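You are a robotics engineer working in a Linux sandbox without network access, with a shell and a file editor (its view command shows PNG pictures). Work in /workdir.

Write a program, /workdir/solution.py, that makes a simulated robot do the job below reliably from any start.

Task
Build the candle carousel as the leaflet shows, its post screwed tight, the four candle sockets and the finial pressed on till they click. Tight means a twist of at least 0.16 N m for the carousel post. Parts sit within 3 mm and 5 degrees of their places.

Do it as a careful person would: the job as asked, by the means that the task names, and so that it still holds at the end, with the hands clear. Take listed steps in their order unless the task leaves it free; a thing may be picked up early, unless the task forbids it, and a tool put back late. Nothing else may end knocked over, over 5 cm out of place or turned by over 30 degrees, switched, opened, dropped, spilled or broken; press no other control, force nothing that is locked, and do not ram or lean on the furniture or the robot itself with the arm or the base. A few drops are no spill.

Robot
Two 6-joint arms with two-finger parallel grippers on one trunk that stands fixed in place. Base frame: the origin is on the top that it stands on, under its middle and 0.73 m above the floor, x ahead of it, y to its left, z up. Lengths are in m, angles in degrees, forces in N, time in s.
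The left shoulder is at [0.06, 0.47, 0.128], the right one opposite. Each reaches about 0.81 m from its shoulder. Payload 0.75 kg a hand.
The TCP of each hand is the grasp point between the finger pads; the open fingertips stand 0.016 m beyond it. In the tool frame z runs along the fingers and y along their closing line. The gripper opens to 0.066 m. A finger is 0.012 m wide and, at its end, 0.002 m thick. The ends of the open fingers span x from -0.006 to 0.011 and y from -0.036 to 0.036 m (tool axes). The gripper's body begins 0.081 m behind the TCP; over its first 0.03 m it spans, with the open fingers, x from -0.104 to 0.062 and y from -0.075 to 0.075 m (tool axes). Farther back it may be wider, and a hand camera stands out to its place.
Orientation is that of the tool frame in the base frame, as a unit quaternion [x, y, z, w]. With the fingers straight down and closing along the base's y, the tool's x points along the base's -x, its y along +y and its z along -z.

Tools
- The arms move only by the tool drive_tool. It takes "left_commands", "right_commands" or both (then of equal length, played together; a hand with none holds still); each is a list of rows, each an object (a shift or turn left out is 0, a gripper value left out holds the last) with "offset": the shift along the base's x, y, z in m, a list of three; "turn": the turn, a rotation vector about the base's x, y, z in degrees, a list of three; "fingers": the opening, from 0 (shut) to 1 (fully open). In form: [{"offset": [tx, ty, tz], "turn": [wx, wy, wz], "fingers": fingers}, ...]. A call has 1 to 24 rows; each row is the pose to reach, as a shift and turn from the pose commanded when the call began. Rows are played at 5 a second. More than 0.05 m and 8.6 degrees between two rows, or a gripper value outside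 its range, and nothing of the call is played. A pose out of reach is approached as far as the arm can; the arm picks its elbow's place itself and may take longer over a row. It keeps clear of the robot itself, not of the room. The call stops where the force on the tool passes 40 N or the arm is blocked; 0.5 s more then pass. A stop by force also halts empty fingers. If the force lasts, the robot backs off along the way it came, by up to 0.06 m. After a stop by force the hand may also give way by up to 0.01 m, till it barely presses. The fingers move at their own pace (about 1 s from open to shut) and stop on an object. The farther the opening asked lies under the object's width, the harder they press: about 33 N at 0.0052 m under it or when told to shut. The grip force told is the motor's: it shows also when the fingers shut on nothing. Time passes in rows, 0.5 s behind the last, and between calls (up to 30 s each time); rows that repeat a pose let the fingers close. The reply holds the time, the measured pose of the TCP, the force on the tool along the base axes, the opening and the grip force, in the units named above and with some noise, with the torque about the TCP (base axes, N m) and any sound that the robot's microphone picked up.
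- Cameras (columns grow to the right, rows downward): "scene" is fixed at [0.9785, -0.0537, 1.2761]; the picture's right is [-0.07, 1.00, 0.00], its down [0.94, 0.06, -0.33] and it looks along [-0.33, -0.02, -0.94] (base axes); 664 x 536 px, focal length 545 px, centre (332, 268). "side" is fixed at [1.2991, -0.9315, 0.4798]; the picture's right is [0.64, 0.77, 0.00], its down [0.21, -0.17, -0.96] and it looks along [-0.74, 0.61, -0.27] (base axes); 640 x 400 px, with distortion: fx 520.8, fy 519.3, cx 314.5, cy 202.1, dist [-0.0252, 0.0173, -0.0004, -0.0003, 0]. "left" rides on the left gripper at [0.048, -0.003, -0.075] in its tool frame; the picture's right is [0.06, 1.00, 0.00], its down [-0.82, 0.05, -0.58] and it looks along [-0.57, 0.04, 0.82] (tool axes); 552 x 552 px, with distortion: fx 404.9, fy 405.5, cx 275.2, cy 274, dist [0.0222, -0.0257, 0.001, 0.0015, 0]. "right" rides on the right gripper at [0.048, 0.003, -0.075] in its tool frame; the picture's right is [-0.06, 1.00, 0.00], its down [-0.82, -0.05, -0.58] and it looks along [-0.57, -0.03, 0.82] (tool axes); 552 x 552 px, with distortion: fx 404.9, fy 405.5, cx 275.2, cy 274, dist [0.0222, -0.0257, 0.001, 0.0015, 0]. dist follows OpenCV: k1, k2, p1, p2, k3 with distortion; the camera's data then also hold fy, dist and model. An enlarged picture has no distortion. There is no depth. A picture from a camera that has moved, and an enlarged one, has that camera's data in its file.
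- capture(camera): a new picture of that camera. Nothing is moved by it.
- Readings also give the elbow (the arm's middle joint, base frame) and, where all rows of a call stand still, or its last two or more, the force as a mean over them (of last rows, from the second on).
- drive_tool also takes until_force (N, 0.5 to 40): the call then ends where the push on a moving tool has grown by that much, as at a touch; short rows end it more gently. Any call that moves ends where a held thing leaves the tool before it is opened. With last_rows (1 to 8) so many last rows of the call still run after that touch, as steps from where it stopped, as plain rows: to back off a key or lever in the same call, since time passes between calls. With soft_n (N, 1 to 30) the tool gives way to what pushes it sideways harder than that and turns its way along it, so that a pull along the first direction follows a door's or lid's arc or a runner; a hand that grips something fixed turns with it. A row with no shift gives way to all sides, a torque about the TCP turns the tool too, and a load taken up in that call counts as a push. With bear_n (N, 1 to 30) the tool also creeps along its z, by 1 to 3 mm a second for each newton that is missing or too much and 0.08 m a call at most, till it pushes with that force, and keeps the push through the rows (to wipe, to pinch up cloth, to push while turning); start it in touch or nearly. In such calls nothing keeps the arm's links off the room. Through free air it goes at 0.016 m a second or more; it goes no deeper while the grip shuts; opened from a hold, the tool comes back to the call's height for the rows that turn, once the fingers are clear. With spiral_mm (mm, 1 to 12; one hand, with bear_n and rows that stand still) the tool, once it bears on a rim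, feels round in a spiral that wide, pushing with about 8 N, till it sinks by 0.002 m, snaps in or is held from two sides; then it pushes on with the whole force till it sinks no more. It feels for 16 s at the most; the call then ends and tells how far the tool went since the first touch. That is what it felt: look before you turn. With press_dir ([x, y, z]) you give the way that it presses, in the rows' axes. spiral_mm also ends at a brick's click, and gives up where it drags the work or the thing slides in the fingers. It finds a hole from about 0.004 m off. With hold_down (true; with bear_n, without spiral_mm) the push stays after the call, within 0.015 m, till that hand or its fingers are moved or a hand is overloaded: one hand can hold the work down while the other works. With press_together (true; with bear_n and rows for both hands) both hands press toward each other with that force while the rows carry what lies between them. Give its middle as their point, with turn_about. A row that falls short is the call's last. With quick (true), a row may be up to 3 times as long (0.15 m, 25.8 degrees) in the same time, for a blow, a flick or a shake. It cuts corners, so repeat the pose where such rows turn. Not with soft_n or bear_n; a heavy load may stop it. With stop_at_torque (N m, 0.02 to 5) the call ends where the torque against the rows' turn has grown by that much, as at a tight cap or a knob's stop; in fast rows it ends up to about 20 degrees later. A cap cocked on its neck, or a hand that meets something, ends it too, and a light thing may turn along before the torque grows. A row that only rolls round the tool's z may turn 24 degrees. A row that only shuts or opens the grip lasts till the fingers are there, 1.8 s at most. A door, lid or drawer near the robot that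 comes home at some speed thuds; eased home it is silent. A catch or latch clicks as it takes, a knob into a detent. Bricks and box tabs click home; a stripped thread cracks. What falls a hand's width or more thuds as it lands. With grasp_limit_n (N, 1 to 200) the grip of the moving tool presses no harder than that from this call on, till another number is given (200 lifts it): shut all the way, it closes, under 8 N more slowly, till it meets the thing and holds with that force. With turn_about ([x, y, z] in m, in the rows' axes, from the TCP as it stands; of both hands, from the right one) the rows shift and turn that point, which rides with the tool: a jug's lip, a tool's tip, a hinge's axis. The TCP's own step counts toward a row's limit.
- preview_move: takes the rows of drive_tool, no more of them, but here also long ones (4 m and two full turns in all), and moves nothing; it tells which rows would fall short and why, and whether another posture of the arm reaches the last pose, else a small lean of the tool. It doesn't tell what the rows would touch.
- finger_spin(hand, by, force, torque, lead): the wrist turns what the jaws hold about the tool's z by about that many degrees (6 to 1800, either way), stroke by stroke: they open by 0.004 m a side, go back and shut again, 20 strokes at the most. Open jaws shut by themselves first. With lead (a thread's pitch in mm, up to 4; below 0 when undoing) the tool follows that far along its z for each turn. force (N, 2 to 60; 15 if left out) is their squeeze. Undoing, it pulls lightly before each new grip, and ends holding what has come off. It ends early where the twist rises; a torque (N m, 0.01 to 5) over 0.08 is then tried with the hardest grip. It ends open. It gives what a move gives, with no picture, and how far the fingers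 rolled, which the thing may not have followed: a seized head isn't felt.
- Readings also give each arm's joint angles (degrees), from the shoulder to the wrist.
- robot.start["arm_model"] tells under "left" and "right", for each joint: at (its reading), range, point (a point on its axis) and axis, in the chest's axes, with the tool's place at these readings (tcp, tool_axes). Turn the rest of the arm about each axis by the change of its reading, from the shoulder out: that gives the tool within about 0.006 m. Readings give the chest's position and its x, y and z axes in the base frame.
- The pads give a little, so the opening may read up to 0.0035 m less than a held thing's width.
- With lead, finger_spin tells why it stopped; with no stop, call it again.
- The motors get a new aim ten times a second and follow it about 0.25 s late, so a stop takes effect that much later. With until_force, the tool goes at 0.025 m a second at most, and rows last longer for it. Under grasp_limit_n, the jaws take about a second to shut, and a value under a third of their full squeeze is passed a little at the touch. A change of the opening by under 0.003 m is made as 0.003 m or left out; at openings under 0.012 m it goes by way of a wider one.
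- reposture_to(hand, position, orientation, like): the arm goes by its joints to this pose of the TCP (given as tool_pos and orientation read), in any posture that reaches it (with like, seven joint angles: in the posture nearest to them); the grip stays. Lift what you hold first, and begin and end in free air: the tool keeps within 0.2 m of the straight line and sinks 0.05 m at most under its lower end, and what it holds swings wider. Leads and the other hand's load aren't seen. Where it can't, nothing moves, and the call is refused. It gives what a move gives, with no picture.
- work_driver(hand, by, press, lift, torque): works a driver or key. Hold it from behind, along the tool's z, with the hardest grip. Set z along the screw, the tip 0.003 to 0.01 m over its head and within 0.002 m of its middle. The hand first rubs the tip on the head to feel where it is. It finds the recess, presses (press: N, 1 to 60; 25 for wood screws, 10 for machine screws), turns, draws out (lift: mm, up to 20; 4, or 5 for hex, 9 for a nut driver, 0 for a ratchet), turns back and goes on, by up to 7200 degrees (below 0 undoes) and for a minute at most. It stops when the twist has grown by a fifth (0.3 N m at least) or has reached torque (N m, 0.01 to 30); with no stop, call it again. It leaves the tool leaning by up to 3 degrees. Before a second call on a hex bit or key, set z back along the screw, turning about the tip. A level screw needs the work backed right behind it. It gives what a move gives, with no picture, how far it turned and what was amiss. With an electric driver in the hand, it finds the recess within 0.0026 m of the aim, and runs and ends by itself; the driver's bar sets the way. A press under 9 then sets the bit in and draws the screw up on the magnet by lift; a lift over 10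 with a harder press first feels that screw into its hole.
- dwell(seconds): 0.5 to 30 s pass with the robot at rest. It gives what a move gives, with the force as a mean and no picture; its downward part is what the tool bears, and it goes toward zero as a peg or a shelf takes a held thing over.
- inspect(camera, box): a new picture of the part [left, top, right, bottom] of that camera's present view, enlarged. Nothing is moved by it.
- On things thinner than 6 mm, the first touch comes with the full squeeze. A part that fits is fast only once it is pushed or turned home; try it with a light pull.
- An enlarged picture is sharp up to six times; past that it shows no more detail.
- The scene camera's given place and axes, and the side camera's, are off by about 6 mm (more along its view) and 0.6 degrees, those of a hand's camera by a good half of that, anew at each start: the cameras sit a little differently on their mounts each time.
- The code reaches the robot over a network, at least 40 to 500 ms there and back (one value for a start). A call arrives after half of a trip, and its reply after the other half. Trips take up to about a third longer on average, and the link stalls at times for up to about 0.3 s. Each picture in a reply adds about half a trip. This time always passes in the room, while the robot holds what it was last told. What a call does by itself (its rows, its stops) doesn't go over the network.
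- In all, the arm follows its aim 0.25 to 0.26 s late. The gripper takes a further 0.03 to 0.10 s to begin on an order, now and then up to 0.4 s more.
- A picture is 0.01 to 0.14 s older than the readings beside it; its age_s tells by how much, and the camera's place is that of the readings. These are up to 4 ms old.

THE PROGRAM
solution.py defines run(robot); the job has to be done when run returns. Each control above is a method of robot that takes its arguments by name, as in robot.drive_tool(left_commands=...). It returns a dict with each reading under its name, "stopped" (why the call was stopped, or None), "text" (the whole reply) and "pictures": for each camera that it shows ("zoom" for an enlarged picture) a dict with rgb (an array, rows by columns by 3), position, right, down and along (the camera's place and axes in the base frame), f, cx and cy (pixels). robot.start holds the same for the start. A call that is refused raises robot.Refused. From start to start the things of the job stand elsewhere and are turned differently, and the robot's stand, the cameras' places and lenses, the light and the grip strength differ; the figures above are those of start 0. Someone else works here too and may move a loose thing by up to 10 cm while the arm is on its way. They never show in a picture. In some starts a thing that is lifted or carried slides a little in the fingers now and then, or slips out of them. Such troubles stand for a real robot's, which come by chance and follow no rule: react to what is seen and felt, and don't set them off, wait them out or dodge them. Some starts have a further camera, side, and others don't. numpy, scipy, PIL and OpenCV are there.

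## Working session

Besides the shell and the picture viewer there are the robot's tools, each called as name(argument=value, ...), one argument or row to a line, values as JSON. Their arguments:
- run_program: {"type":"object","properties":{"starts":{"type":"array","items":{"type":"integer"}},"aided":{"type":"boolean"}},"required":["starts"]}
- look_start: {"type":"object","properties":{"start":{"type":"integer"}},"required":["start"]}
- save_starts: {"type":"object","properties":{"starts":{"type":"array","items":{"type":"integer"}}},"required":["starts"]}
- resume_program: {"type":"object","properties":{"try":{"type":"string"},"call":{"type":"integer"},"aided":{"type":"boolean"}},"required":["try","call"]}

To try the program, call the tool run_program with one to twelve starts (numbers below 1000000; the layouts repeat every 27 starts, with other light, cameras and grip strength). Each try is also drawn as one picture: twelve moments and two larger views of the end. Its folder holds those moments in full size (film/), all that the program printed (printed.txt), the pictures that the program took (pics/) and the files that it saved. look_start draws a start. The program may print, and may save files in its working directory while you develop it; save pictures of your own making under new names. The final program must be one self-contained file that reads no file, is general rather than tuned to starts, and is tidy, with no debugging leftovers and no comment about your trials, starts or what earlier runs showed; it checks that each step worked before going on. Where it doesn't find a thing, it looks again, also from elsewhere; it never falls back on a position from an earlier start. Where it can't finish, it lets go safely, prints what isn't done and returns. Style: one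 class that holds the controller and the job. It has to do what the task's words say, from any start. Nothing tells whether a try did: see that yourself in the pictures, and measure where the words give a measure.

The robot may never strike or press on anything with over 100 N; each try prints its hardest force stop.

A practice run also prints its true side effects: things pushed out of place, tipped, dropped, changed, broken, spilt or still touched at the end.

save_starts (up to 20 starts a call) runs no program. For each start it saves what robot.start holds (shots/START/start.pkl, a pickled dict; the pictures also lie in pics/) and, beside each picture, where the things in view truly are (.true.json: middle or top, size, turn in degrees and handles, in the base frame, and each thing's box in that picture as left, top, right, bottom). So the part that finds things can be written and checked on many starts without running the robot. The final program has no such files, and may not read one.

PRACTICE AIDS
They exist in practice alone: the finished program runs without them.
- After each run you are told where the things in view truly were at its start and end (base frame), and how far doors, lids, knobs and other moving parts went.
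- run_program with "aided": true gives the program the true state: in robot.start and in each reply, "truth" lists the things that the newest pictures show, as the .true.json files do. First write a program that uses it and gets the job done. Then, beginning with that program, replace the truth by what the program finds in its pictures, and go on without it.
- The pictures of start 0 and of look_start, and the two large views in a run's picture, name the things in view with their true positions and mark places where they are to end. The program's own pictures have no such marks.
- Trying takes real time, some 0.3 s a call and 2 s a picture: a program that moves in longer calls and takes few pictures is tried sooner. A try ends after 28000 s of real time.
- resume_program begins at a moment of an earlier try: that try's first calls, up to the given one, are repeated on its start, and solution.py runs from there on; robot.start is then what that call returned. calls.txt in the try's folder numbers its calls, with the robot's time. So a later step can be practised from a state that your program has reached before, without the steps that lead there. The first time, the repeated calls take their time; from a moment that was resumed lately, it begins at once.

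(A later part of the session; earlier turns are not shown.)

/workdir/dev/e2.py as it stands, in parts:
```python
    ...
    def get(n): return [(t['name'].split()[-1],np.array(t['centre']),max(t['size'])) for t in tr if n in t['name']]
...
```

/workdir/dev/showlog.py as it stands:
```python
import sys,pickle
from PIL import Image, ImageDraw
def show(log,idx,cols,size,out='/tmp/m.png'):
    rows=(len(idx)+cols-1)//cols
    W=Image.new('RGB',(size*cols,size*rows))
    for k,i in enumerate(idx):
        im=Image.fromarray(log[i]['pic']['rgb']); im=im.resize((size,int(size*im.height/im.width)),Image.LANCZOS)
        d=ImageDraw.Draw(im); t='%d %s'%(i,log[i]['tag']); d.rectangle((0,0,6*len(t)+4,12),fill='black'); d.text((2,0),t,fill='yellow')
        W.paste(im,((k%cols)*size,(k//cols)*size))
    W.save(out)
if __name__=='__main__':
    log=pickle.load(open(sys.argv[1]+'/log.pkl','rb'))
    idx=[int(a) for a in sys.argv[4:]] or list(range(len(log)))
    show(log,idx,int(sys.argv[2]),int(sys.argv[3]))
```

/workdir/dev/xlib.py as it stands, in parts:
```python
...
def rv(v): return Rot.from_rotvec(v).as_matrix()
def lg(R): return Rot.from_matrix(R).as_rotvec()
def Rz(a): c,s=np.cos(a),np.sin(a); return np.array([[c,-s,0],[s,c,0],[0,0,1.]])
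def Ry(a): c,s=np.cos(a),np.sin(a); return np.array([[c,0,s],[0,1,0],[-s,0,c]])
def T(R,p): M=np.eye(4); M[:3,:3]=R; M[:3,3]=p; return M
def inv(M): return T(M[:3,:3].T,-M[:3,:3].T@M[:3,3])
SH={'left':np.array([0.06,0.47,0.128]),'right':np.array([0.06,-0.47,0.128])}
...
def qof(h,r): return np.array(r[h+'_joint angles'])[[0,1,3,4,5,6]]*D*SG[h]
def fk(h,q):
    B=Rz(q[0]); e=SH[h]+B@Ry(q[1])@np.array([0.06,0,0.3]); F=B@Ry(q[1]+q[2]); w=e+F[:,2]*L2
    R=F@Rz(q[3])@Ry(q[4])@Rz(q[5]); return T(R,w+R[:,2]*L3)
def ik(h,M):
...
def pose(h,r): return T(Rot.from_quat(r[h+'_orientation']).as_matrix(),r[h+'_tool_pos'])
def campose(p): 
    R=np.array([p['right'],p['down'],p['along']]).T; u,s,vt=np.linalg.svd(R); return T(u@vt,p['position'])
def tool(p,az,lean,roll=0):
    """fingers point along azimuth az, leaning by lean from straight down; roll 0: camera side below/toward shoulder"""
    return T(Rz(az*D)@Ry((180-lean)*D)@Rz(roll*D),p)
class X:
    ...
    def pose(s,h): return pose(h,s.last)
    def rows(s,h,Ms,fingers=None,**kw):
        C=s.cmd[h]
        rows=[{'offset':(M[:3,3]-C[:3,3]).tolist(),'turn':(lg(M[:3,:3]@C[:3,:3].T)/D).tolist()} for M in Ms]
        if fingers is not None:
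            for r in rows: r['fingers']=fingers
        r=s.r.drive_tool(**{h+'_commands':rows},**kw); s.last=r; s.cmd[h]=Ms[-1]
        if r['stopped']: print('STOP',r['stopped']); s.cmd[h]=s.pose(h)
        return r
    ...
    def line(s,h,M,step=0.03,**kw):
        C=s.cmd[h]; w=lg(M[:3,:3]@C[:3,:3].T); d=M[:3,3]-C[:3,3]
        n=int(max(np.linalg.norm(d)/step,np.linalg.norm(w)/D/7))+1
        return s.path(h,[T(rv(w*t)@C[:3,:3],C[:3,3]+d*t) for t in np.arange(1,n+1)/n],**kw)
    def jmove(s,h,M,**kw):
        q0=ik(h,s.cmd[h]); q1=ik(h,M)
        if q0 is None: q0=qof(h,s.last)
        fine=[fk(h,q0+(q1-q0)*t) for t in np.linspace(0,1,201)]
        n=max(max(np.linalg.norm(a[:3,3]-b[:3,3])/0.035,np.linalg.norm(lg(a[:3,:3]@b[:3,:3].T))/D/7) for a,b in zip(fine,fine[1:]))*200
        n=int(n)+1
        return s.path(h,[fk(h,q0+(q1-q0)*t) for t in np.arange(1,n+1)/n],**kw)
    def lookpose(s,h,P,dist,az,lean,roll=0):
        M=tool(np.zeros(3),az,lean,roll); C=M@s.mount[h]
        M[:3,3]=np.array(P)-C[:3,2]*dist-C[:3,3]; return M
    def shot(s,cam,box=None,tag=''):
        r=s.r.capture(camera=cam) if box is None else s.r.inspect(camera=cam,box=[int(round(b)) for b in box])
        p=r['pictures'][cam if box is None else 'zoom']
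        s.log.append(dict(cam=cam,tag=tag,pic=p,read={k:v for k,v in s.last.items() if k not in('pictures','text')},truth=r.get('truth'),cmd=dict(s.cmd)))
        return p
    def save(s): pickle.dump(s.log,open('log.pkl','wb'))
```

View /tmp/m.png

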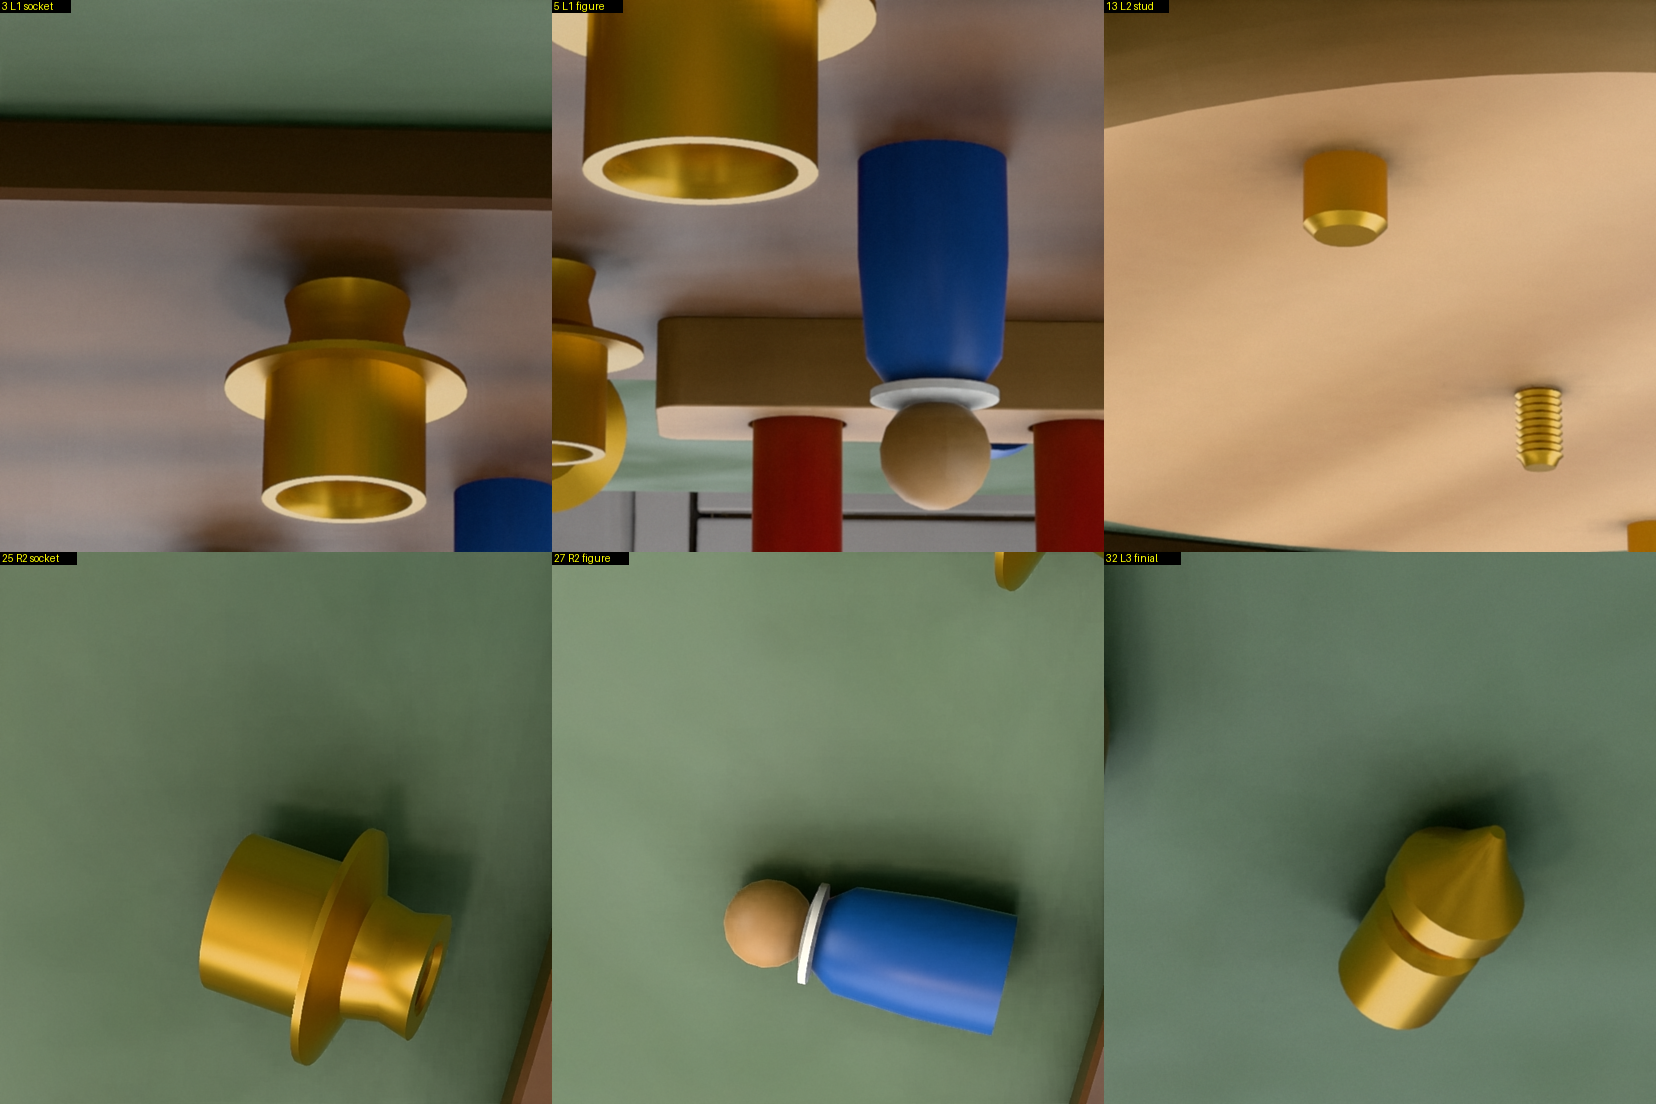

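```bash
cd /workdir; cat > dev/vis.py <<'EOF'
"""edge-based fitting, development version"""
import cv2, numpy as np
from types import SimpleNamespace as NS
from xlib import *
def lathe(pts,at=(0,0,0),smooth=()):
    p=np.array(pts,float)/1000; d=np.diff(p,axis=0); L=np.linalg.norm(d,axis=1)
    n=np.c_[d[:,1],-d[:,0]]/L[:,None]
    turn=np.arctan2(d[:-1,0]*d[1:,1]-d[:-1,1]*d[1:,0],(d[:-1]*d[1:]).sum(1))
    sharp=np.abs(turn)>28*D
    for i in smooth: sharp[i-1]=False
    return NS(p=p,d=d,L=L,n=n,convex=turn>0,sharp=sharp,at=np.array(at,float)/1000)
def view(pic):
    rgb=np.ascontiguousarray(pic['rgb']); K=np.array([[pic['f'],0,pic['cx']],[0,pic.get('fy',pic['f']),pic['cy']],[0,0,1.]])
    K0=K.copy(); K0[:2,2]-=PC
    if 'dist' in pic: rgb=cv2.undistort(rgb,K0,np.array(pic['dist'],float))
    return NS(rgb=rgb,K=K0,T=campose(pic),img=cv2.GaussianBlur(rgb.astype(np.float32),(0,0),0.8))
PC=0.5
def app(M,P): return P@M[:3,:3].T+M[:3,3]
def proj(v,P,Tc=None):
    c=app(inv(v.T if Tc is None else Tc),P); return c[...,:2]/c[...,2:]*[v.K[0,0],v.K[1,1]]+v.K[:2,2]
def edges(s,eye,step):
    """points, tangents, outward normals, silhouette flag, (segment, t, phi) in the body's frame"""
    e=eye-s.at; rho=np.hypot(e[0],e[1])+1e-9; f0=np.arctan2(e[1],e[0])
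    k=(s.n*s.p[:-1]).sum(1)-s.n[:,1]*e[2]
    out=[]
    for j in range(len(s.L)):
        nr,nz=s.n[j]
        if abs(k[j])<abs(nr)*rho:
            m=max(1,int(round(s.L[j]/step))); t=(np.arange(m)+.5)/m
            for sg in(-1,1):
                out.append(np.c_[np.full(m,j),t,np.full(m,f0+sg*np.arccos(k[j]/nr/rho)),np.tile([s.d[j,0]/s.L[j],0,s.d[j,1]/s.L[j],nr,nz,1],(m,1))])
        if j and s.p[j,0]>0:
            m=max(12,int(2*np.pi*s.p[j,0]/step)); f=(np.arange(m)+.5)*2*np.pi/m
            a=s.n[j-1,0]*rho*np.cos(f)>k[j-1]; b=nr*rho*np.cos(f)>k[j]
            sil=(a!=b)&s.convex[j-1]; ok=sil|(a&b&s.sharp[j-1]); nb=s.n[j-1]+s.n[j]; nb/=np.linalg.norm(nb)
            out.append(np.c_[np.full(m,j),np.zeros(m),f+f0,np.tile([0,1,0,nb[0],nb[1]],(m,1)),sil][ok])
    o=np.vstack(out); j=o[:,0].astype(int); rz=s.p[j]+s.d[j]*o[:,1:2]; c,sn=np.cos(o[:,2]),np.sin(o[:,2])
    P=np.c_[rz[:,0]*c,rz[:,0]*sn,rz[:,1]]+s.at
    return P,np.c_[o[:,3]*c-o[:,4]*sn,o[:,3]*sn+o[:,4]*c,o[:,5]],np.c_[o[:,6]*c,o[:,6]*sn,o[:,7]],o[:,8]>0,o[:,:3]
def hidden(s,P,eye):
    p=P-s.at; d=eye-P; dist=np.linalg.norm(d,axis=1,keepdims=True); d=d/dist
    nr,nz=s.n.T; g=(s.n*s.p[:-1]).sum(1)-nz*p[:,2:]; h=-nz*d[:,2:]
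    a=nr**2*(d[:,:2]**2).sum(1,keepdims=True)-h*h; b=nr**2*(p[:,:2]*d[:,:2]).sum(1,keepdims=True)-g*h; c=nr**2*(p[:,:2]**2).sum(1,keepdims=True)-g*g
    disc=b*b-a*c; root=np.sqrt(np.maximum(disc,0)); a=np.where(np.abs(a)<1e-12,1e-12,a); res=np.zeros(len(P),bool)
    for t in((-b-root)/a,(-b+root)/a):
        r=np.hypot(p[:,:1]+t*d[:,:1],p[:,1:2]+t*d[:,1:2])-s.p[:-1,0]; z=p[:,2:]+t*d[:,2:]-s.p[:-1,1]
        u=(r*s.d[:,0]+z*s.d[:,1])/s.L**2
        res|=((t>1e-4)&(t<dist)&(u>=0)&(u<=1)&(np.abs(r*nr+z*nz)<1e-6)).any(1)
    return res
def contour(v,model,M,others=(),px=5):
    eye=app(inv(M),v.T[:3,3]); step=px*np.linalg.norm(eye)/v.K[0,0]
    parts=[edges(s,eye,step*getattr(s,'coarse',1)) for s in model]
    P,Tn,N,sil,idx=[np.concatenate(a) for a in zip(*parts)]
    sid=np.concatenate([np.full(len(p[0]),i) for i,p in enumerate(parts)])
    W=app(M,P); u=proj(v,W); H,Wd=v.rgb.shape[:2]
    ok=(u[:,0]>4)&(u[:,0]<Wd-5)&(u[:,1]>4)&(u[:,1]<H-5)&(app(inv(v.T),W)[:,2]>0.01)
    Q=P+N*1.2e-4
    for mo,Mo in [(model,M)]+list(others):
        X=inv(Mo)@M
        for s in mo:
            i=np.flatnonzero(ok); ok[i]=~hidden(s,app(X,Q[i]),app(X,eye))
    t=proj(v,app(M,P+Tn*1e-4))-u; tl=np.linalg.norm(t,axis=1); n=np.c_[-t[:,1],t[:,0]]/(tl[:,None]+1e-12)
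    n*=np.where(((proj(v,app(M,P+N*1e-4))-u)*n).sum(1)<0,-1,1)[:,None]
    w=np.clip(tl/(1e-4*px/step),0,1)
    return NS(P=P[ok],u=u[ok],n=n[ok],sil=sil[ok],idx=idx[ok],sid=sid[ok],w=w[ok])
def seek(v,c,L,dark=38):
    """offset along each normal of the best edge within L px, and its weight"""
    st=max(1.,L/12); K=int(np.ceil(L/st))+2; s=np.arange(-K,K+1)*st
    img=v.img if st<1.5 else cv2.GaussianBlur(v.img,(0,0),st*0.6)
    t=np.c_[-c.n[:,1],c.n[:,0]]; prof=0
    for a in(-1.5*st,0,1.5*st):
        xy=(c.u[:,None]+c.n[:,None]*s[None,:,None]+t[:,None]*a).astype(np.float32)
        prof=prof+cv2.remap(img,xy[...,0],xy[...,1],cv2.INTER_LINEAR,borderMode=cv2.BORDER_REPLICATE)/3
    g=np.linalg.norm(prof[:,2:]-prof[:,:-2],axis=2); s=s[1:-1]
    m=g[:,1:-1]; peak=(m>=g[:,:-2])&(m>g[:,2:])
    strength=np.clip((m-4)/16,0,1)*(m/g.max(1,keepdims=True).clip(1))**0.5
    sc=peak*strength*np.exp(-0.5*(s[1:-1]/(L*0.6))**2); j=sc.argmax(1); i=np.arange(len(j))
    a,b,cc=g[i,j],g[i,j+1],g[i,j+2]; off=s[j+1]+st*0.5*(a-cc)/np.minimum(a-2*b+cc,-1e-6)
    w=strength[i,j]*peak[i,j]
    if dark: w=w*(np.minimum(prof[i,j].max(1),prof[i,j+4].max(1))>dark)
    return np.where(w>0,off,0),w
def shift(v,cs,R,blur=1.5):
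    u=np.vstack([c.u for c in cs]); n=np.vstack([c.n for c in cs]); w=np.concatenate([c.w*np.where(c.sil,1,.5) for c in cs])
    img=cv2.GaussianBlur(v.img,(0,0),blur); gx=cv2.Sobel(img,-1,1,0)/4; gy=cv2.Sobel(img,-1,0,1)/4
    xx,xy,yy=(gx*gx).sum(2),(gx*gy).sum(2),(gy*gy).sum(2); mag=np.sqrt(xx+yy); th=0.5*np.arctan2(2*xy,xx-yy)
    b=np.round(np.arctan2(n[:,1],n[:,0])/np.pi*12).astype(int)%12; S=np.zeros((2*R+1,2*R+1),np.float32)
    for k in range(12):
        m=np.pad(cv2.GaussianBlur(np.clip((mag-2)/12,0,1)*np.cos(th-k*np.pi/12)**8,(0,0),blur),R)
        for (x,y),ww in zip(np.round(u[b==k]).astype(int),w[b==k]): S+=ww*m[y:y+2*R+1,x:x+2*R+1]
    y,x=np.unravel_index(S.argmax(),S.shape); return np.array([x-R,y-R]),S.max()/w.sum()
def jac(v,W,n):
    """d(offset along n)/d(world point)"""
    c=app(inv(v.T),W); f=np.array([v.K[0,0],v.K[1,1]]); a=n*f/c[:,2:]
    return np.c_[a,-(a*c[:,:2]).sum(1)/c[:,2]]@v.T[:3,:3].T
def nudge(M,x,pivot):
    R=rv(x[3:]); return T(R@M[:3,:3],R@(M[:3,3]-pivot)+pivot+x[:3])
def fit1(v,model,M,sig,Ls=(12,8,5,3,2,2),others=(),px=5,dark=38):
    M0=M; piv=M0[:3,3]
    for L in Ls:
        c=contour(v,model,M,others,px)
        off,w=seek(v,c,L,dark); w=w*c.w*np.where(c.sil,1,.6); W=app(M,c.P); J=jac(v,W,c.n); J=np.c_[J,np.cross(W-M[:3,3],J)]
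        e=np.r_[M[:3,3]-M0[:3,3],lg(M[:3,:3]@M0[:3,:3].T)]; x=np.zeros(6); sp=max(0.5,L/4)
        for it in range(5):
            ww=w/(1+((off-J@x)/sp)**2)/sp**2/4
            H=J.T@(J*ww[:,None])+np.diag(1/np.array(sig)**2); x=np.linalg.solve(H,J.T@(ww*off)-e/np.array(sig)**2)
        M=nudge(M,x,M[:3,3])
    r=off-J@x
    return M,NS(q=(c.w*(w>0)*(np.abs(r)<1)).sum()/c.w.sum(),rms=np.sqrt((ww*r*r).sum()/ww.sum()),cov=np.linalg.inv(H),c=c,off=off,w=w)
def draw(v,cs,z=1,col=(0,255,255)):
    im=cv2.resize(v.rgb,None,fx=z,fy=z,interpolation=cv2.INTER_CUBIC)
    for c in cs:
        for u,s in zip(c.u,c.sil): cv2.circle(im,tuple(np.round(((u+.5)*z-.5)*16).astype(int)),10,col if s else (255,0,255),-1,cv2.LINE_AA,4)
    return im
def sheet(ims,cols,out='/tmp/m.png',size=None):
    if size: ims=[cv2.resize(i,(size,size*i.shape[0]//i.shape[1]),interpolation=cv2.INTER_AREA) for i in ims]
    h=max(i.shape[0] for i in ims); w=max(i.shape[1] for i in ims); W=np.zeros((h*((len(ims)+cols-1)//cols),w*cols,3),np.uint8)
    for k,i in enumerate(ims): W[k//cols*h:k//cols*h+i.shape[0],k%cols*w:k%cols*w+i.shape[1]]=i
    cv2.imwrite(out,W[...,::-1])
def ray(v,u):
    d=v.T[:3,:3]@np.r_[(np.array(u)-v.K[:2,2])/[v.K[0,0],v.K[1,1]],1]; return d/np.linalg.norm(d)
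def onplane(v,u,z):
    d=ray(v,u); return v.T[:3,3]+d*(z-v.T[2,3])/d[2]
def aim(v,P,u):
    """turn the camera so that P shows at u"""
    a=ray(v,u); b=P-v.T[:3,3]; b=b/np.linalg.norm(b); v.T=nudge(v.T,np.r_[0,0,0,np.cross(a,b)],v.T[:3,3])
def axis_pose(p,a):
    a=np.array(a,float); a/=np.linalg.norm(a); w=np.cross([0,0,1],a); s=np.linalg.norm(w)
    return T(rv(w/s*np.arctan2(s,a[2])) if s>1e-9 else np.eye(3),p)
def refine_shape(make,x0,obs,sig,sigx=1.0,rounds=(10,6,4,3,2,2),px=4,dark=0):
    """obs: list of [view, pose]; jointly fits shape numbers (mm) and poses"""
    x=np.array(x0,float); n=len(x)
    for L in rounds:
        model=make(x); H=np.zeros((n+6*len(obs),)*2); g=np.zeros(len(H)); rows=[]
        def pts(model,c):
            P=np.zeros_like(c.P)
            for i,s in enumerate(model):
                m=c.sid==i; j=c.idx[m,0].astype(int); rz=s.p[j]+s.d[j]*c.idx[m,1:2]; f=c.idx[m,2]
                P[m]=np.c_[rz[:,0]*np.cos(f),rz[:,0]*np.sin(f),rz[:,1]]+s.at
            return P
        dm=[make(x+np.eye(n)[i]*0.01) for i in range(n)]
        for k,(v,M) in enumerate(obs):
            c=contour(v,model,M,(),px); off,w=seek(v,c,L,dark); W=app(M,c.P); Jp=jac(v,W,c.n); J=np.zeros((len(off),len(H)))
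            for i in range(n): J[:,i]=(Jp*((pts(dm[i],c)-c.P)@M[:3,:3].T)).sum(1)/0.01
            J[:,n+6*k:n+6*k+6]=np.c_[Jp,np.cross(W-M[:3,3],Jp)]; rows.append((J,off,w*c.w))
        J,off,w=[np.concatenate(a) for a in zip(*rows)]; pr=1/np.r_[np.ones(n)*sigx,np.tile(sig,len(obs))]**2; d=np.zeros(len(H)); sp=max(.5,L/4)
        for it in range(6):
            ww=w/(1+((off-J@d)/sp)**2)/sp**2; H=J.T@(J*ww[:,None])+np.diag(pr); d=np.linalg.solve(H,J.T@(ww*off)-pr*np.r_[x-x0,np.zeros(6*len(obs))])
        x=x+d[:n]
        for k,o in enumerate(obs): o[1]=nudge(o[1],d[n+6*k:n+6*k+6],o[1][:3,3])
    r=off-J@d
    return x,np.sqrt(np.diag(np.linalg.inv(H)))[:n],np.sqrt((ww*r*r).sum()/ww.sum())
EOF
cat > dev/a1.py <<'EOF'
from vis import *
import pickle
def mkbase(x):
    top,cr,ch,R,pr,ph,pc,sr,sh=x
    m=[lathe([(0,0),(98,0),(98,top-ch),(98-cr,top),(0,top)])]; m[0].coarse=1.5
    for k in range(4):
        a=(45+90*k)*D; m.append(lathe([(0,-1),(pr,-1),(pr,ph-pc),(pr-pc,ph),(0,ph)],(R*np.cos(a),R*np.sin(a),top))); m[-1].coarse=0.5
        m[-1]=lathe([(pr+.3,0),(pr,0),(pr,ph-pc),(pr-pc,ph),(0,ph)],(R*np.cos(a),R*np.sin(a),top)); m[-1].coarse=0.5
    m.append(lathe([(sr+.3,0),(sr,0),(sr,sh-1),(sr-1,sh),(0,sh)],(0,0,top))); m[-1].coarse=.5
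    return m
if __name__=='__main__':
    obs=[]
    x0=[16,3,3,78,4,7,1.2,3,10]
    for s in [0,2,5]:
        log=pickle.load(open(f'runs/005_start{s}/log.pkl','rb')); v=view(log[0]['pic']); t=[t for t in log[0]['truth'] if 'base' in t['name']][0]
        M=T(Rz(t['yaw']*D),np.r_[t['centre'][:2],0]); model=mkbase(x0)
        d,q=shift(v,[contour(v,model,M)],70,2); aim(v,M[:3,3],proj(v,M[:3,3])+d); print(d,q)
        M,r=fit1(v,model,M,[.01,.01,.01,.01,.01,.03]); obs.append([v,M])
    log=pickle.load(open(f'runs/006_start1/log.pkl','rb')); M=T(Rz(89*D),[0.482,0.032,0])
    v=view(log[12]['pic']); d,q=shift(v,[contour(v,model,M)],90,3); aim(v,M[:3,3],proj(v,M[:3,3])+d); print(d,q)
    M,r=fit1(v,model,M,[.01,.01,.01,.05,.05,.05],Ls=(20,15,10,8,5,3)); obs.append([v,M])
    x,s,rms=refine_shape(mkbase,x0,obs,[.01,.01,.01,.03,.03,.03],3,dark=38); print(np.round(x,2),np.round(s,2),rms)
    for i in (13,14,15):
        z=view(log[i]['pic']); z.T=v.T; obs.append([z,obs[3][1]])
    x,s,rms=refine_shape(mkbase,x,obs,[.01,.01,.01,.03,.03,.03],3,dark=38); print(np.round(x,2),np.round(s,2),rms)
    sheet([draw(v,[contour(v,mkbase(x),M)]) for v,M in obs[2:6]],2)
EOF
cd dev; ln -sf ../runs runs; ln -sf ../shots shots; python3 a1.py
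```

```text
[20 10] 0.8048479445895329
[-9 26] 0.7534789113152364
[11 -5] 0.7821101835502337
[49 16] 0.3463757783558384
[11.64  3.16  4.99 77.81  3.93  7.    1.2   2.78 10.  ] [0.09 0.02 0.06 0.03 0.02 3.   3.   0.02 0.07] 0.24665392946816503
[12.29  3.1   4.8  77.92  3.96  6.93  1.03  2.61  9.85] [0.03 0.01 0.06 0.02 0.01 0.01 0.01 0.01 0.02] 0.2804296492743118
```

View /tmp/m.png

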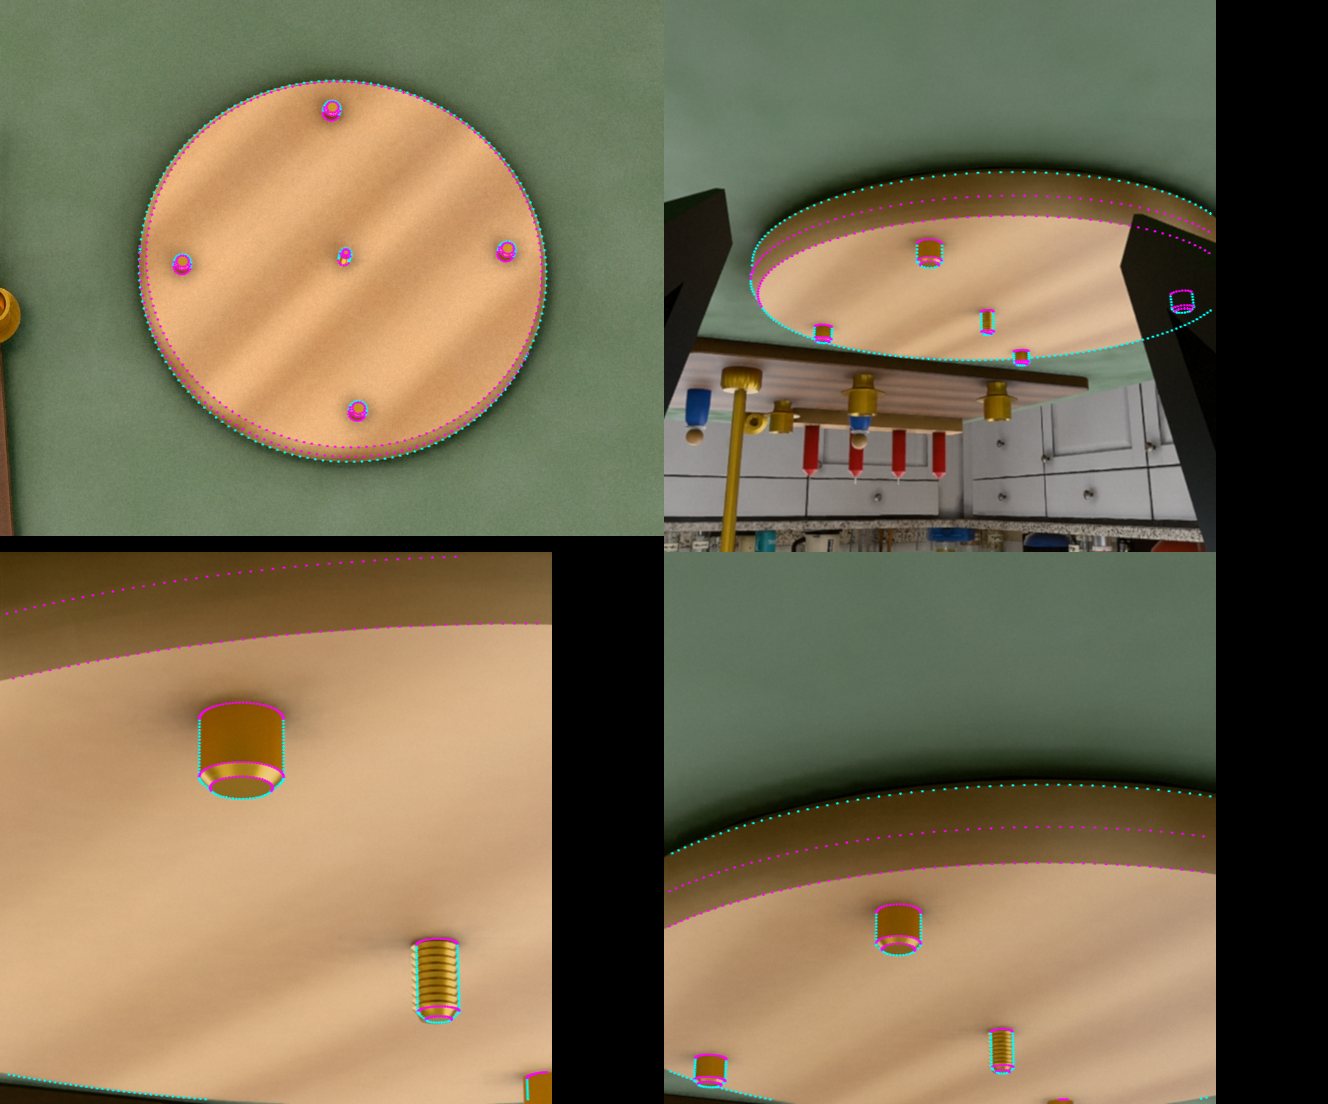

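```bash
cd /workdir/dev; cat > a2.py <<'EOF'
from vis import *
import pickle
def base():
    m=[lathe([(0,0),(95,0),(98,3.7),(98,11.2),(95,16),(0,16)],smooth=(1,2,3))]
    for k in range(4):
        a=(45+90*k)*D; m.append(lathe([(4.3,0),(4,0),(4,6),(3,7),(0,7)],(78*np.cos(a),78*np.sin(a),16))); m[-1].coarse=0.4
    m.append(lathe([(3.2,0),(2.9,0),(2.9,9),(1.9,10),(0,10)],(0,0,16))); m[-1].coarse=.4
    return m
if __name__=='__main__':
    model=base(); out=[]
    for s in [0,2,5]:
        log=pickle.load(open(f'runs/005_start{s}/log.pkl','rb')); t=[t for t in log[0]['truth'] if 'base' in t['name']][0]
        M0=T(Rz(t['yaw']*D),np.r_[t['centre'][:2],0])
        for e in log[1:]:
            v=view(e['pic']); T0=v.T.copy()
            d,q=shift(v,[contour(v,model,M0)],70,2); aim(v,M0[:3,3],proj(v,M0[:3,3])+d)
            M,r=fit1(v,model,M0,[.01,.01,.01,.05,.05,.05],Ls=(12,10,8,6,5,4,3,2,2),px=4)
            Tc=M0@inv(M)@v.T
            out.append(dict(s=s,h=e['cam'],T0=T0,Tc=Tc,read=e['read'],q=r.q,cov=r.cov,B=M0,cmd=e['cmd']))
            if s==0: print(e['cam'][0],'q%.2f %.2f'%(r.q,r.rms),np.round(qof(e['cam'],e['read'])/D).astype(int),np.round((Tc-T0)[:3,3]*1000,1),np.round(lg(Tc[:3,:3]@T0[:3,:3].T)/D,1),np.round(np.sqrt(np.diag(r.cov))[3:]/D,2))
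    pickle.dump(out,open('/tmp/cal.pkl','wb'))
EOF
python3 a2.py | sed -n '1,12p;23,30p'
cat > a3.py <<'EOF'
from xlib import *
import pickle
from scipy.optimize import least_squares
out=pickle.load(open('/tmp/cal.pkl','rb'))
def chain(h,q):
    B=Rz(q[0]); e=SH[h]+B@Ry(q[1])@np.array([0.06,0,0.3]); F=B@Ry(q[1]+q[2]); w=e+F[:,2]*L2
    G=F@Rz(q[3]); R=G@Ry(q[4])@Rz(q[5])
    return [SH[h],SH[h],e,w,w,w],[np.array([0,0,1.]),B[:,1],B[:,1],F[:,2],G[:,1],R[:,2]],T(R,w+R[:,2]*L3)
def grav(h,q):
    P,A,M=chain(h,q); ms=[(1,(P[1]+P[2])/2,0.8),(2,(P[2]+P[3])/2,0.75),(4,P[3]+M[:3,2]*0.09,0.75)]
    return np.array([sum(A[j]@np.cross(c-P[j],[0,0,-9.81*m]) for k,c,m in ms if k>=j) for j in range(6)])
for s in [0,2,5]:
  for h in SH:
    d=[o for o in out if o['s']==s and o['h']==h and o['q']>0.5]
    qs=[ik(h,pose(h,o['read'])) for o in d]; qs=[qof(h,o['read']) if q is None else q for q,o in zip(qs,d)]
    mounts=[inv(fk(h,q))@o['T0'] for q,o in zip(qs,d)]; gs=[grav(h,q) for q in qs]
    def res(x,mode):
        r=[]
        for q,o,m,g in zip(qs,d,mounts,gs):
            qq=q+x[:6]*D
            if mode>0: qq=qq+x[15:21]*D*g
            if mode>1: qq=qq+x[21:27]*D*np.tanh(g/0.05)
            C=fk(h,qq)@m@T(rv(x[9:12]*D),x[6:9]/1000)
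            B=o['B']@T(Rz(x[14]*D),[x[12]/1000,x[13]/1000,0])
            Mp=o['T0']@inv(C)@B; Mm=o['T0']@inv(o['Tc'])@o['B']
            r.append(np.r_[(Mp-Mm)[:3,3]*1000,lg(Mp[:3,:3]@Mm[:3,:3].T)/D*3])
        return np.r_[np.ravel(r),x[:6]/3,x[6:9]/2,x[9:12]/.3,x[12:15]/.3,x[15:]/3]
    for mode in (0,1,2):
        f=least_squares(res,np.zeros(27),args=(mode,)); r=f.fun[:-27].reshape(-1,6); x=f.x
        print(s,h[0],len(d),'rms',np.round(np.sqrt((r**2).mean(0))/[1,1,1,3,3,3],2),'off',np.round(x[:6],1),'mnt',np.round(x[6:12],1),'cmp',np.round(x[16:20],2) if mode else '','bl',np.round(x[24:26],2) if mode>1 else '')
EOF
python3 a3.py
```

```text
r q0.83 0.29 [ 40  28  47   5 101 -40] [ 2.3  6.8 -4.4] [-0.5 -0.1  0.1] [0.16 0.16 0.14]
r q0.77 0.31 [  42   30   37    2   75 -144] [-2.5  5.5 -6. ] [-1.2 -0.   0.1] [0.27 0.26 0.16]
r q0.84 0.29 [ 51  16  69 -16  78 -56] [ 2.2  6.  -4. ] [-0.5 -0.1  0.3] [0.16 0.15 0.13]
r q0.84 0.28 [ 38  16  72  -1  65 -91] [ 0.2  6.9 -4.5] [-0.7  0.1  0.5] [0.14 0.15 0.13]
r q0.84 0.28 [ 24  10  97  73  42 122] [-2.   7.7 -8. ] [-1.   0.   1.1] [0.14 0.15 0.14]
r q0.78 0.30 [  51   17   68  -12   51 -138] [-0.2  4.9 -6.3] [-1.1  0.   0.2] [0.24 0.22 0.13]
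r q0.77 0.30 [  54   15   67  -20   56 -128] [ 1.7  5.2 -5.4] [-1.1  0.2  0.2] [0.26 0.23 0.14]
r q0.67 0.39 [ 51  30  45  13  64 148] [ 4.8 -2.  -8. ] [-0.6  0.2  0.2] [0.28 0.31 0.13]
r q0.84 0.28 [ 55  16  80 -29  50 -94] [ 0.1  4.6 -6.2] [-0.5 -0.1  0.4] [0.15 0.15 0.11]
r q0.84 0.32 [ 74  46  30 -54  93 -83] [ 1.   0.  -5.4] [ 0.2 -0.2 -0.1] [0.17 0.19 0.12]
r q0.87 0.29 [ 56  15  71 -17  83 -39] [ 3.1  5.6 -4. ] [-0.3 -0.2  0.2] [0.15 0.15 0.13]
r q0.86 0.30 [ 46  15  67   3  91 -24] [ 4.4  6.  -3.5] [-0.5 -0.2  0.3] [0.16 0.16 0.15]
l q0.83 0.32 [-28  28  39   0 115  67] [1.5 7.8 2.4] [-3.2  3.  -3.3] [0.21 0.2  0.17]
l q0.82 0.28 [-29  35  37   0 109  76] [1.3 8.4 1.6] [-3.3  3.2 -2.8] [0.17 0.16 0.13]
l q0.88 0.27 [-10  31  51 -17 102  95] [-0.6  8.3  3.8] [-4.7  1.1 -2.4] [0.14 0.14 0.16]
l q0.82 0.31 [-37  18  62   5  70 139] [ 1.4  8.7 -1. ] [-1.5  3.2 -2. ] [0.23 0.21 0.13]
l q0.76 0.33 [-70  19  71  51  90  74] [ 4.3  9.4 -5.8] [1.4 5.2 0.9] [0.22 0.22 0.12]
l q0.71 0.34 [ -50   38   37    7   80 -172] [ 4.  10.8  0.9] [-0.7  3.7 -2.3] [0.2  0.2  0.09]
l q0.76 0.31 [-47  12  81  23  70  85] [-0.4 11.1 -4.1] [-1.1  4.1 -0.4] [0.16 0.18 0.11]
l q0.80 0.31 [ -54   27   55    9   70 -160] [ 5.5 10.7  1. ] [-0.2  3.8 -1.6] [0.19 0.2  0.1 ]
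0 l 22 rms [0.59 0.5  0.53 0.18 0.23 0.16] off [ 1.9  0.  -0.4 -4.4  2.   3. ] mnt [-1.8  2.  -2.2 -0.2  0.2  0.2] cmp  bl 
0 l 22 rms [0.54 0.55 0.57 0.17 0.22 0.15] off [ 1.9 -0.1  0.3 -4.4  1.9  3. ] mnt [-1.8  2.  -2.4 -0.2  0.2  0.2] cmp [ 0.01 -0.17 -0.05  0.18] bl 
0 l 22 rms [0.54 0.55 0.57 0.17 0.22 0.15] off [ 1.9 -0.   0.2 -4.4  1.9  3. ] mnt [-1.8  2.  -2.4 -0.2  0.2  0.2] cmp [ 0.01 -0.17 -0.04  0.14] bl [-0.    0.01]
0 r 22 rms [0.27 0.31 0.34 0.23 0.24 0.07] off [ 0.3  0.3 -0.4 -0.9  0.4  0.4] mnt [ 0.7  2.   6.7 -0.2  0.2  0.1] cmp  bl 
0 r 22 rms [0.28 0.3  0.34 0.22 0.24 0.07] off [ 0.3  0.6 -0.9 -0.9  0.4  0.4] mnt [ 0.7  2.1  6.3 -0.2  0.2  0.1] cmp [-0.03  0.12 -0.07 -0.  ] bl 
0 r 22 rms [0.31 0.3  0.34 0.22 0.24 0.06] off [ 0.3  0.3 -0.4 -0.9  0.4  0.4] mnt [ 0.7  2.   6.4 -0.2  0.2  0.1] cmp [-0.03  0.09  0.04  0.12] bl [-0.03 -0.06]
2 l 22 rms [0.4  0.44 0.44 0.19 0.11 0.11] off [ 0.4 -0.1  0.  -1.5 -0.4 -0.2] mnt [-0.8 -0.3 -3.6  0.4  0.1  0.1] cmp  bl 
2 l 22 rms [0.36 0.38 0.27 0.16 0.08 0.12] off [ 0.4 -0.7  0.3 -1.5 -0.4 -0.2] mnt [-0.6 -0.7 -2.5  0.4  0.1  0. ] cmp [ 0.05 -0.01  0.41  0.31] bl 
2 l 22 rms [0.36 0.34 0.28 0.16 0.08 0.12] off [ 0.4 -0.4  0.1 -1.5 -0.4 -0.2] mnt [-0.6 -0.7 -2.5  0.4  0.1  0. ] cmp [0.05 0.01 0.48 0.14] bl [-0.03  0.05]
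2 r 22 rms [0.5  0.72 0.85 0.43 0.2  0.1 ] off [-1.1 -0.2 -0.1  3.6  0.1  1.2] mnt [ 5.4 -0.5  4.2  0.3  0.3  0.1] cmp  bl 
2 r 22 rms [0.39 0.7  0.44 0.41 0.15 0.1 ] off [-1.1 -1.1  0.6  3.6 -0.   1.3] mnt [ 5.2 -1.   5.4  0.4  0.3  0.1] cmp [ 0.08 -0.09  0.53  0.2 ] bl 
2 r 22 rms [0.39 0.7  0.44 0.41 0.15 0.1 ] off [-1.1 -0.6  0.3  3.6 -0.   1.3] mnt [ 5.2 -1.   5.5  0.4  0.3  0.1] cmp [ 0.08 -0.1   0.55  0.25] bl [-0.   -0.01]
5 l 22 rms [0.34 0.46 0.46 0.23 0.22 0.18] off [-1.   0.4 -0.6  1.7 -1.1  3.1] mnt [-1.8  2.3  0.5 -0.  -0.   0.1] cmp  bl 
5 l 22 rms [0.38 0.44 0.3  0.18 0.16 0.18] off [-1.  -0.3 -0.6  1.7 -1.1  3.2] mnt [-1.5  1.8  1.9  0.1 -0.   0.1] cmp [0.05 0.09 0.52 0.17] bl 
5 l 22 rms [0.35 0.42 0.33 0.18 0.16 0.18] off [-1.  -0.1 -0.3  1.7 -1.1  3.2] mnt [-1.5  1.8  1.9  0.1 -0.   0.1] cmp [0.05 0.11 0.63 0.04] bl [-0.05  0.04]
5 r 22 rms [0.48 0.6  0.67 0.3  0.21 0.09] off [ 1.   0.7 -0.7 -3.3  1.1  3. ] mnt [-3.7 -1.9 -2.2  0.1 -0.   0.1] cmp  bl 
5 r 22 rms [0.42 0.55 0.41 0.27 0.19 0.09] off [ 1.   1.4 -1.8 -3.3  1.2  3. ] mnt [-3.5 -1.7 -3.   0.1 -0.1  0.1] cmp [-0.07  0.2  -0.21 -0.13] bl 
5 r 22 rms [0.41 0.55 0.42 0.27 0.19 0.1 ] off [ 1.   0.7 -0.9 -3.3  1.2  3. ] mnt [-3.5 -1.7 -3.1  0.1 -0.1  0.1] cmp [-0.07  0.2  -0.22 -0.08] bl [ 0.   -0.02]
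```

```bash
cd /workdir
cat > dev/e3.py <<'EOF'
def run(robot):
    x=X(robot)
    for h in ['left','right']:
        M=x.cmd[h].copy(); M[2,3]=0.33; x.line(h,M)
    x.jmove('left',tool([0.35,0.62,0.33],0,0)); x.jmove('right',tool([0.35,-0.5,0.33],0,0))
    p=robot.start['pictures']['scene']
    def zoom(P,r,tag):
        c=inv(campose(p))@np.r_[P,1]; u=c[:2]/c[2]*p['f']+[p['cx'],p['cy']]
        x.shot('scene',[u[0]-r*1.24,u[1]-r,u[0]+r*1.24,u[1]+r],tag=tag)
    P=np.array([0.53,0.12,0.25])
    for roll in [-135,-90,-45,0,45,90,135,170]:
        x.jmove('right',tool(P,60,82,roll),fingers=1.0); x.last=robot.dwell(seconds=1.5)
        M=x.pose('right'); zoom(P-M[:3,2]*0.12,100,'open %d'%roll)
        if roll in(0,90): zoom(P-M[:3,2]*0.04,45,'open tip %d'%roll)
    x.jmove('right',tool(P,60,82,0))
    for f in [0.6,0.3,0.0]:
        x.rows('right',[x.cmd['right']]*8,fingers=f); zoom(P-M[:3,2]*0.04,45,'f %.1f'%f); x.shot('right',tag='own %.1f'%f)
    x.rows('right',[x.cmd['right']]*8,fingers=0.3)
    x.jmove('left',x.lookpose('left',P,0.25,-45,35))
    for roll in [0,45,90]:
        x.jmove('right',tool(P,60,82,roll)); x.last=robot.dwell(seconds=1.5)
        x.shot('left',tag='obs'); x.shot('left',[176,160,376,360],tag='obs')
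    x.save()
EOF
cat dev/xlib.py dev/e3.py > solution.py
```

```text
(no output)
```

run_program(
  starts=[0],
)

```text
start 0: the program ran to its end; ended at 110 s after 58 calls; force stops 0; side effects: none; picture: runs/007_start0/film.png
truly, at the start (base frame, m): carousel base middle [0.464, 0.068, 0.013], turned -160.0 degrees; carousel candle middle [0.65, -0.318, 0.04], turned 94.0 degrees; carousel candle middle [0.606, -0.321, 0.04], turned 94.0 degrees; carousel candle middle [0.562, -0.324, 0.04], turned 94.0 degrees; carousel candle middle [0.518, -0.328, 0.04], turned 94.0 degrees; carousel turntable middle [0.636, 0.344, 0.066], turned 160.0 degrees; choir figure middle [0.479, -0.292, 0.031], turned -136.0 degrees; choir figure middle [0.402, -0.257, 0.031], turned -53.0 degrees; choir figure middle [0.589, -0.202, 0.031], turned 136.0 degrees; carousel fan wheel middle [0.378, 0.449, 0.023], turned 43.0 degrees; carousel post middle [0.412, -0.17, 0.086], turned 94.0 degrees; candle socket middle [0.542, -0.277, 0.023], turned 105.0 degrees; candle socket middle [0.641, -0.185, 0.023], turned -88.0 degrees; candle socket middle [0.491, -0.096, 0.013], turned -1.0 degrees; candle socket middle [0.516, -0.178, 0.023], turned 62.0 degrees; carousel finial middle [0.642, 0.475, 0.008], turned 36.0 degrees
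truly, at the end (base frame, m): carousel base middle [0.464, 0.068, 0.013], turned -160.0 degrees; carousel candle middle [0.65, -0.318, 0.04], turned 94.0 degrees; carousel candle middle [0.606, -0.321, 0.04], turned 94.0 degrees; carousel candle middle [0.562, -0.324, 0.04], turned 94.0 degrees; carousel candle middle [0.518, -0.328, 0.04], turned 94.0 degrees; carousel turntable middle [0.636, 0.344, 0.066], turned 160.0 degrees; choir figure middle [0.479, -0.292, 0.031], turned -136.0 degrees; choir figure middle [0.402, -0.257, 0.031], turned -53.0 degrees; choir figure middle [0.589, -0.202, 0.031], turned 136.0 degrees; carousel fan wheel middle [0.378, 0.449, 0.023], turned 43.0 degrees; carousel post middle [0.412, -0.17, 0.086], turned 94.0 degrees; candle socket middle [0.542, -0.277, 0.023], turned 105.0 degrees; candle socket middle [0.641, -0.185, 0.023], turned -88.0 degrees; candle socket middle [0.491, -0.096, 0.013], turned -1.0 degrees; candle socket middle [0.516, -0.178, 0.023], turned 62.0 degrees; carousel finial middle [0.642, 0.475, 0.008], turned 36.0 degrees
```

```bash
cd /workdir; d=$(ls -d runs/*_start0 | tail -1); cat $d/printed.txt; python3 dev/showlog.py $d 6 320
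```

```text
(no output)
```

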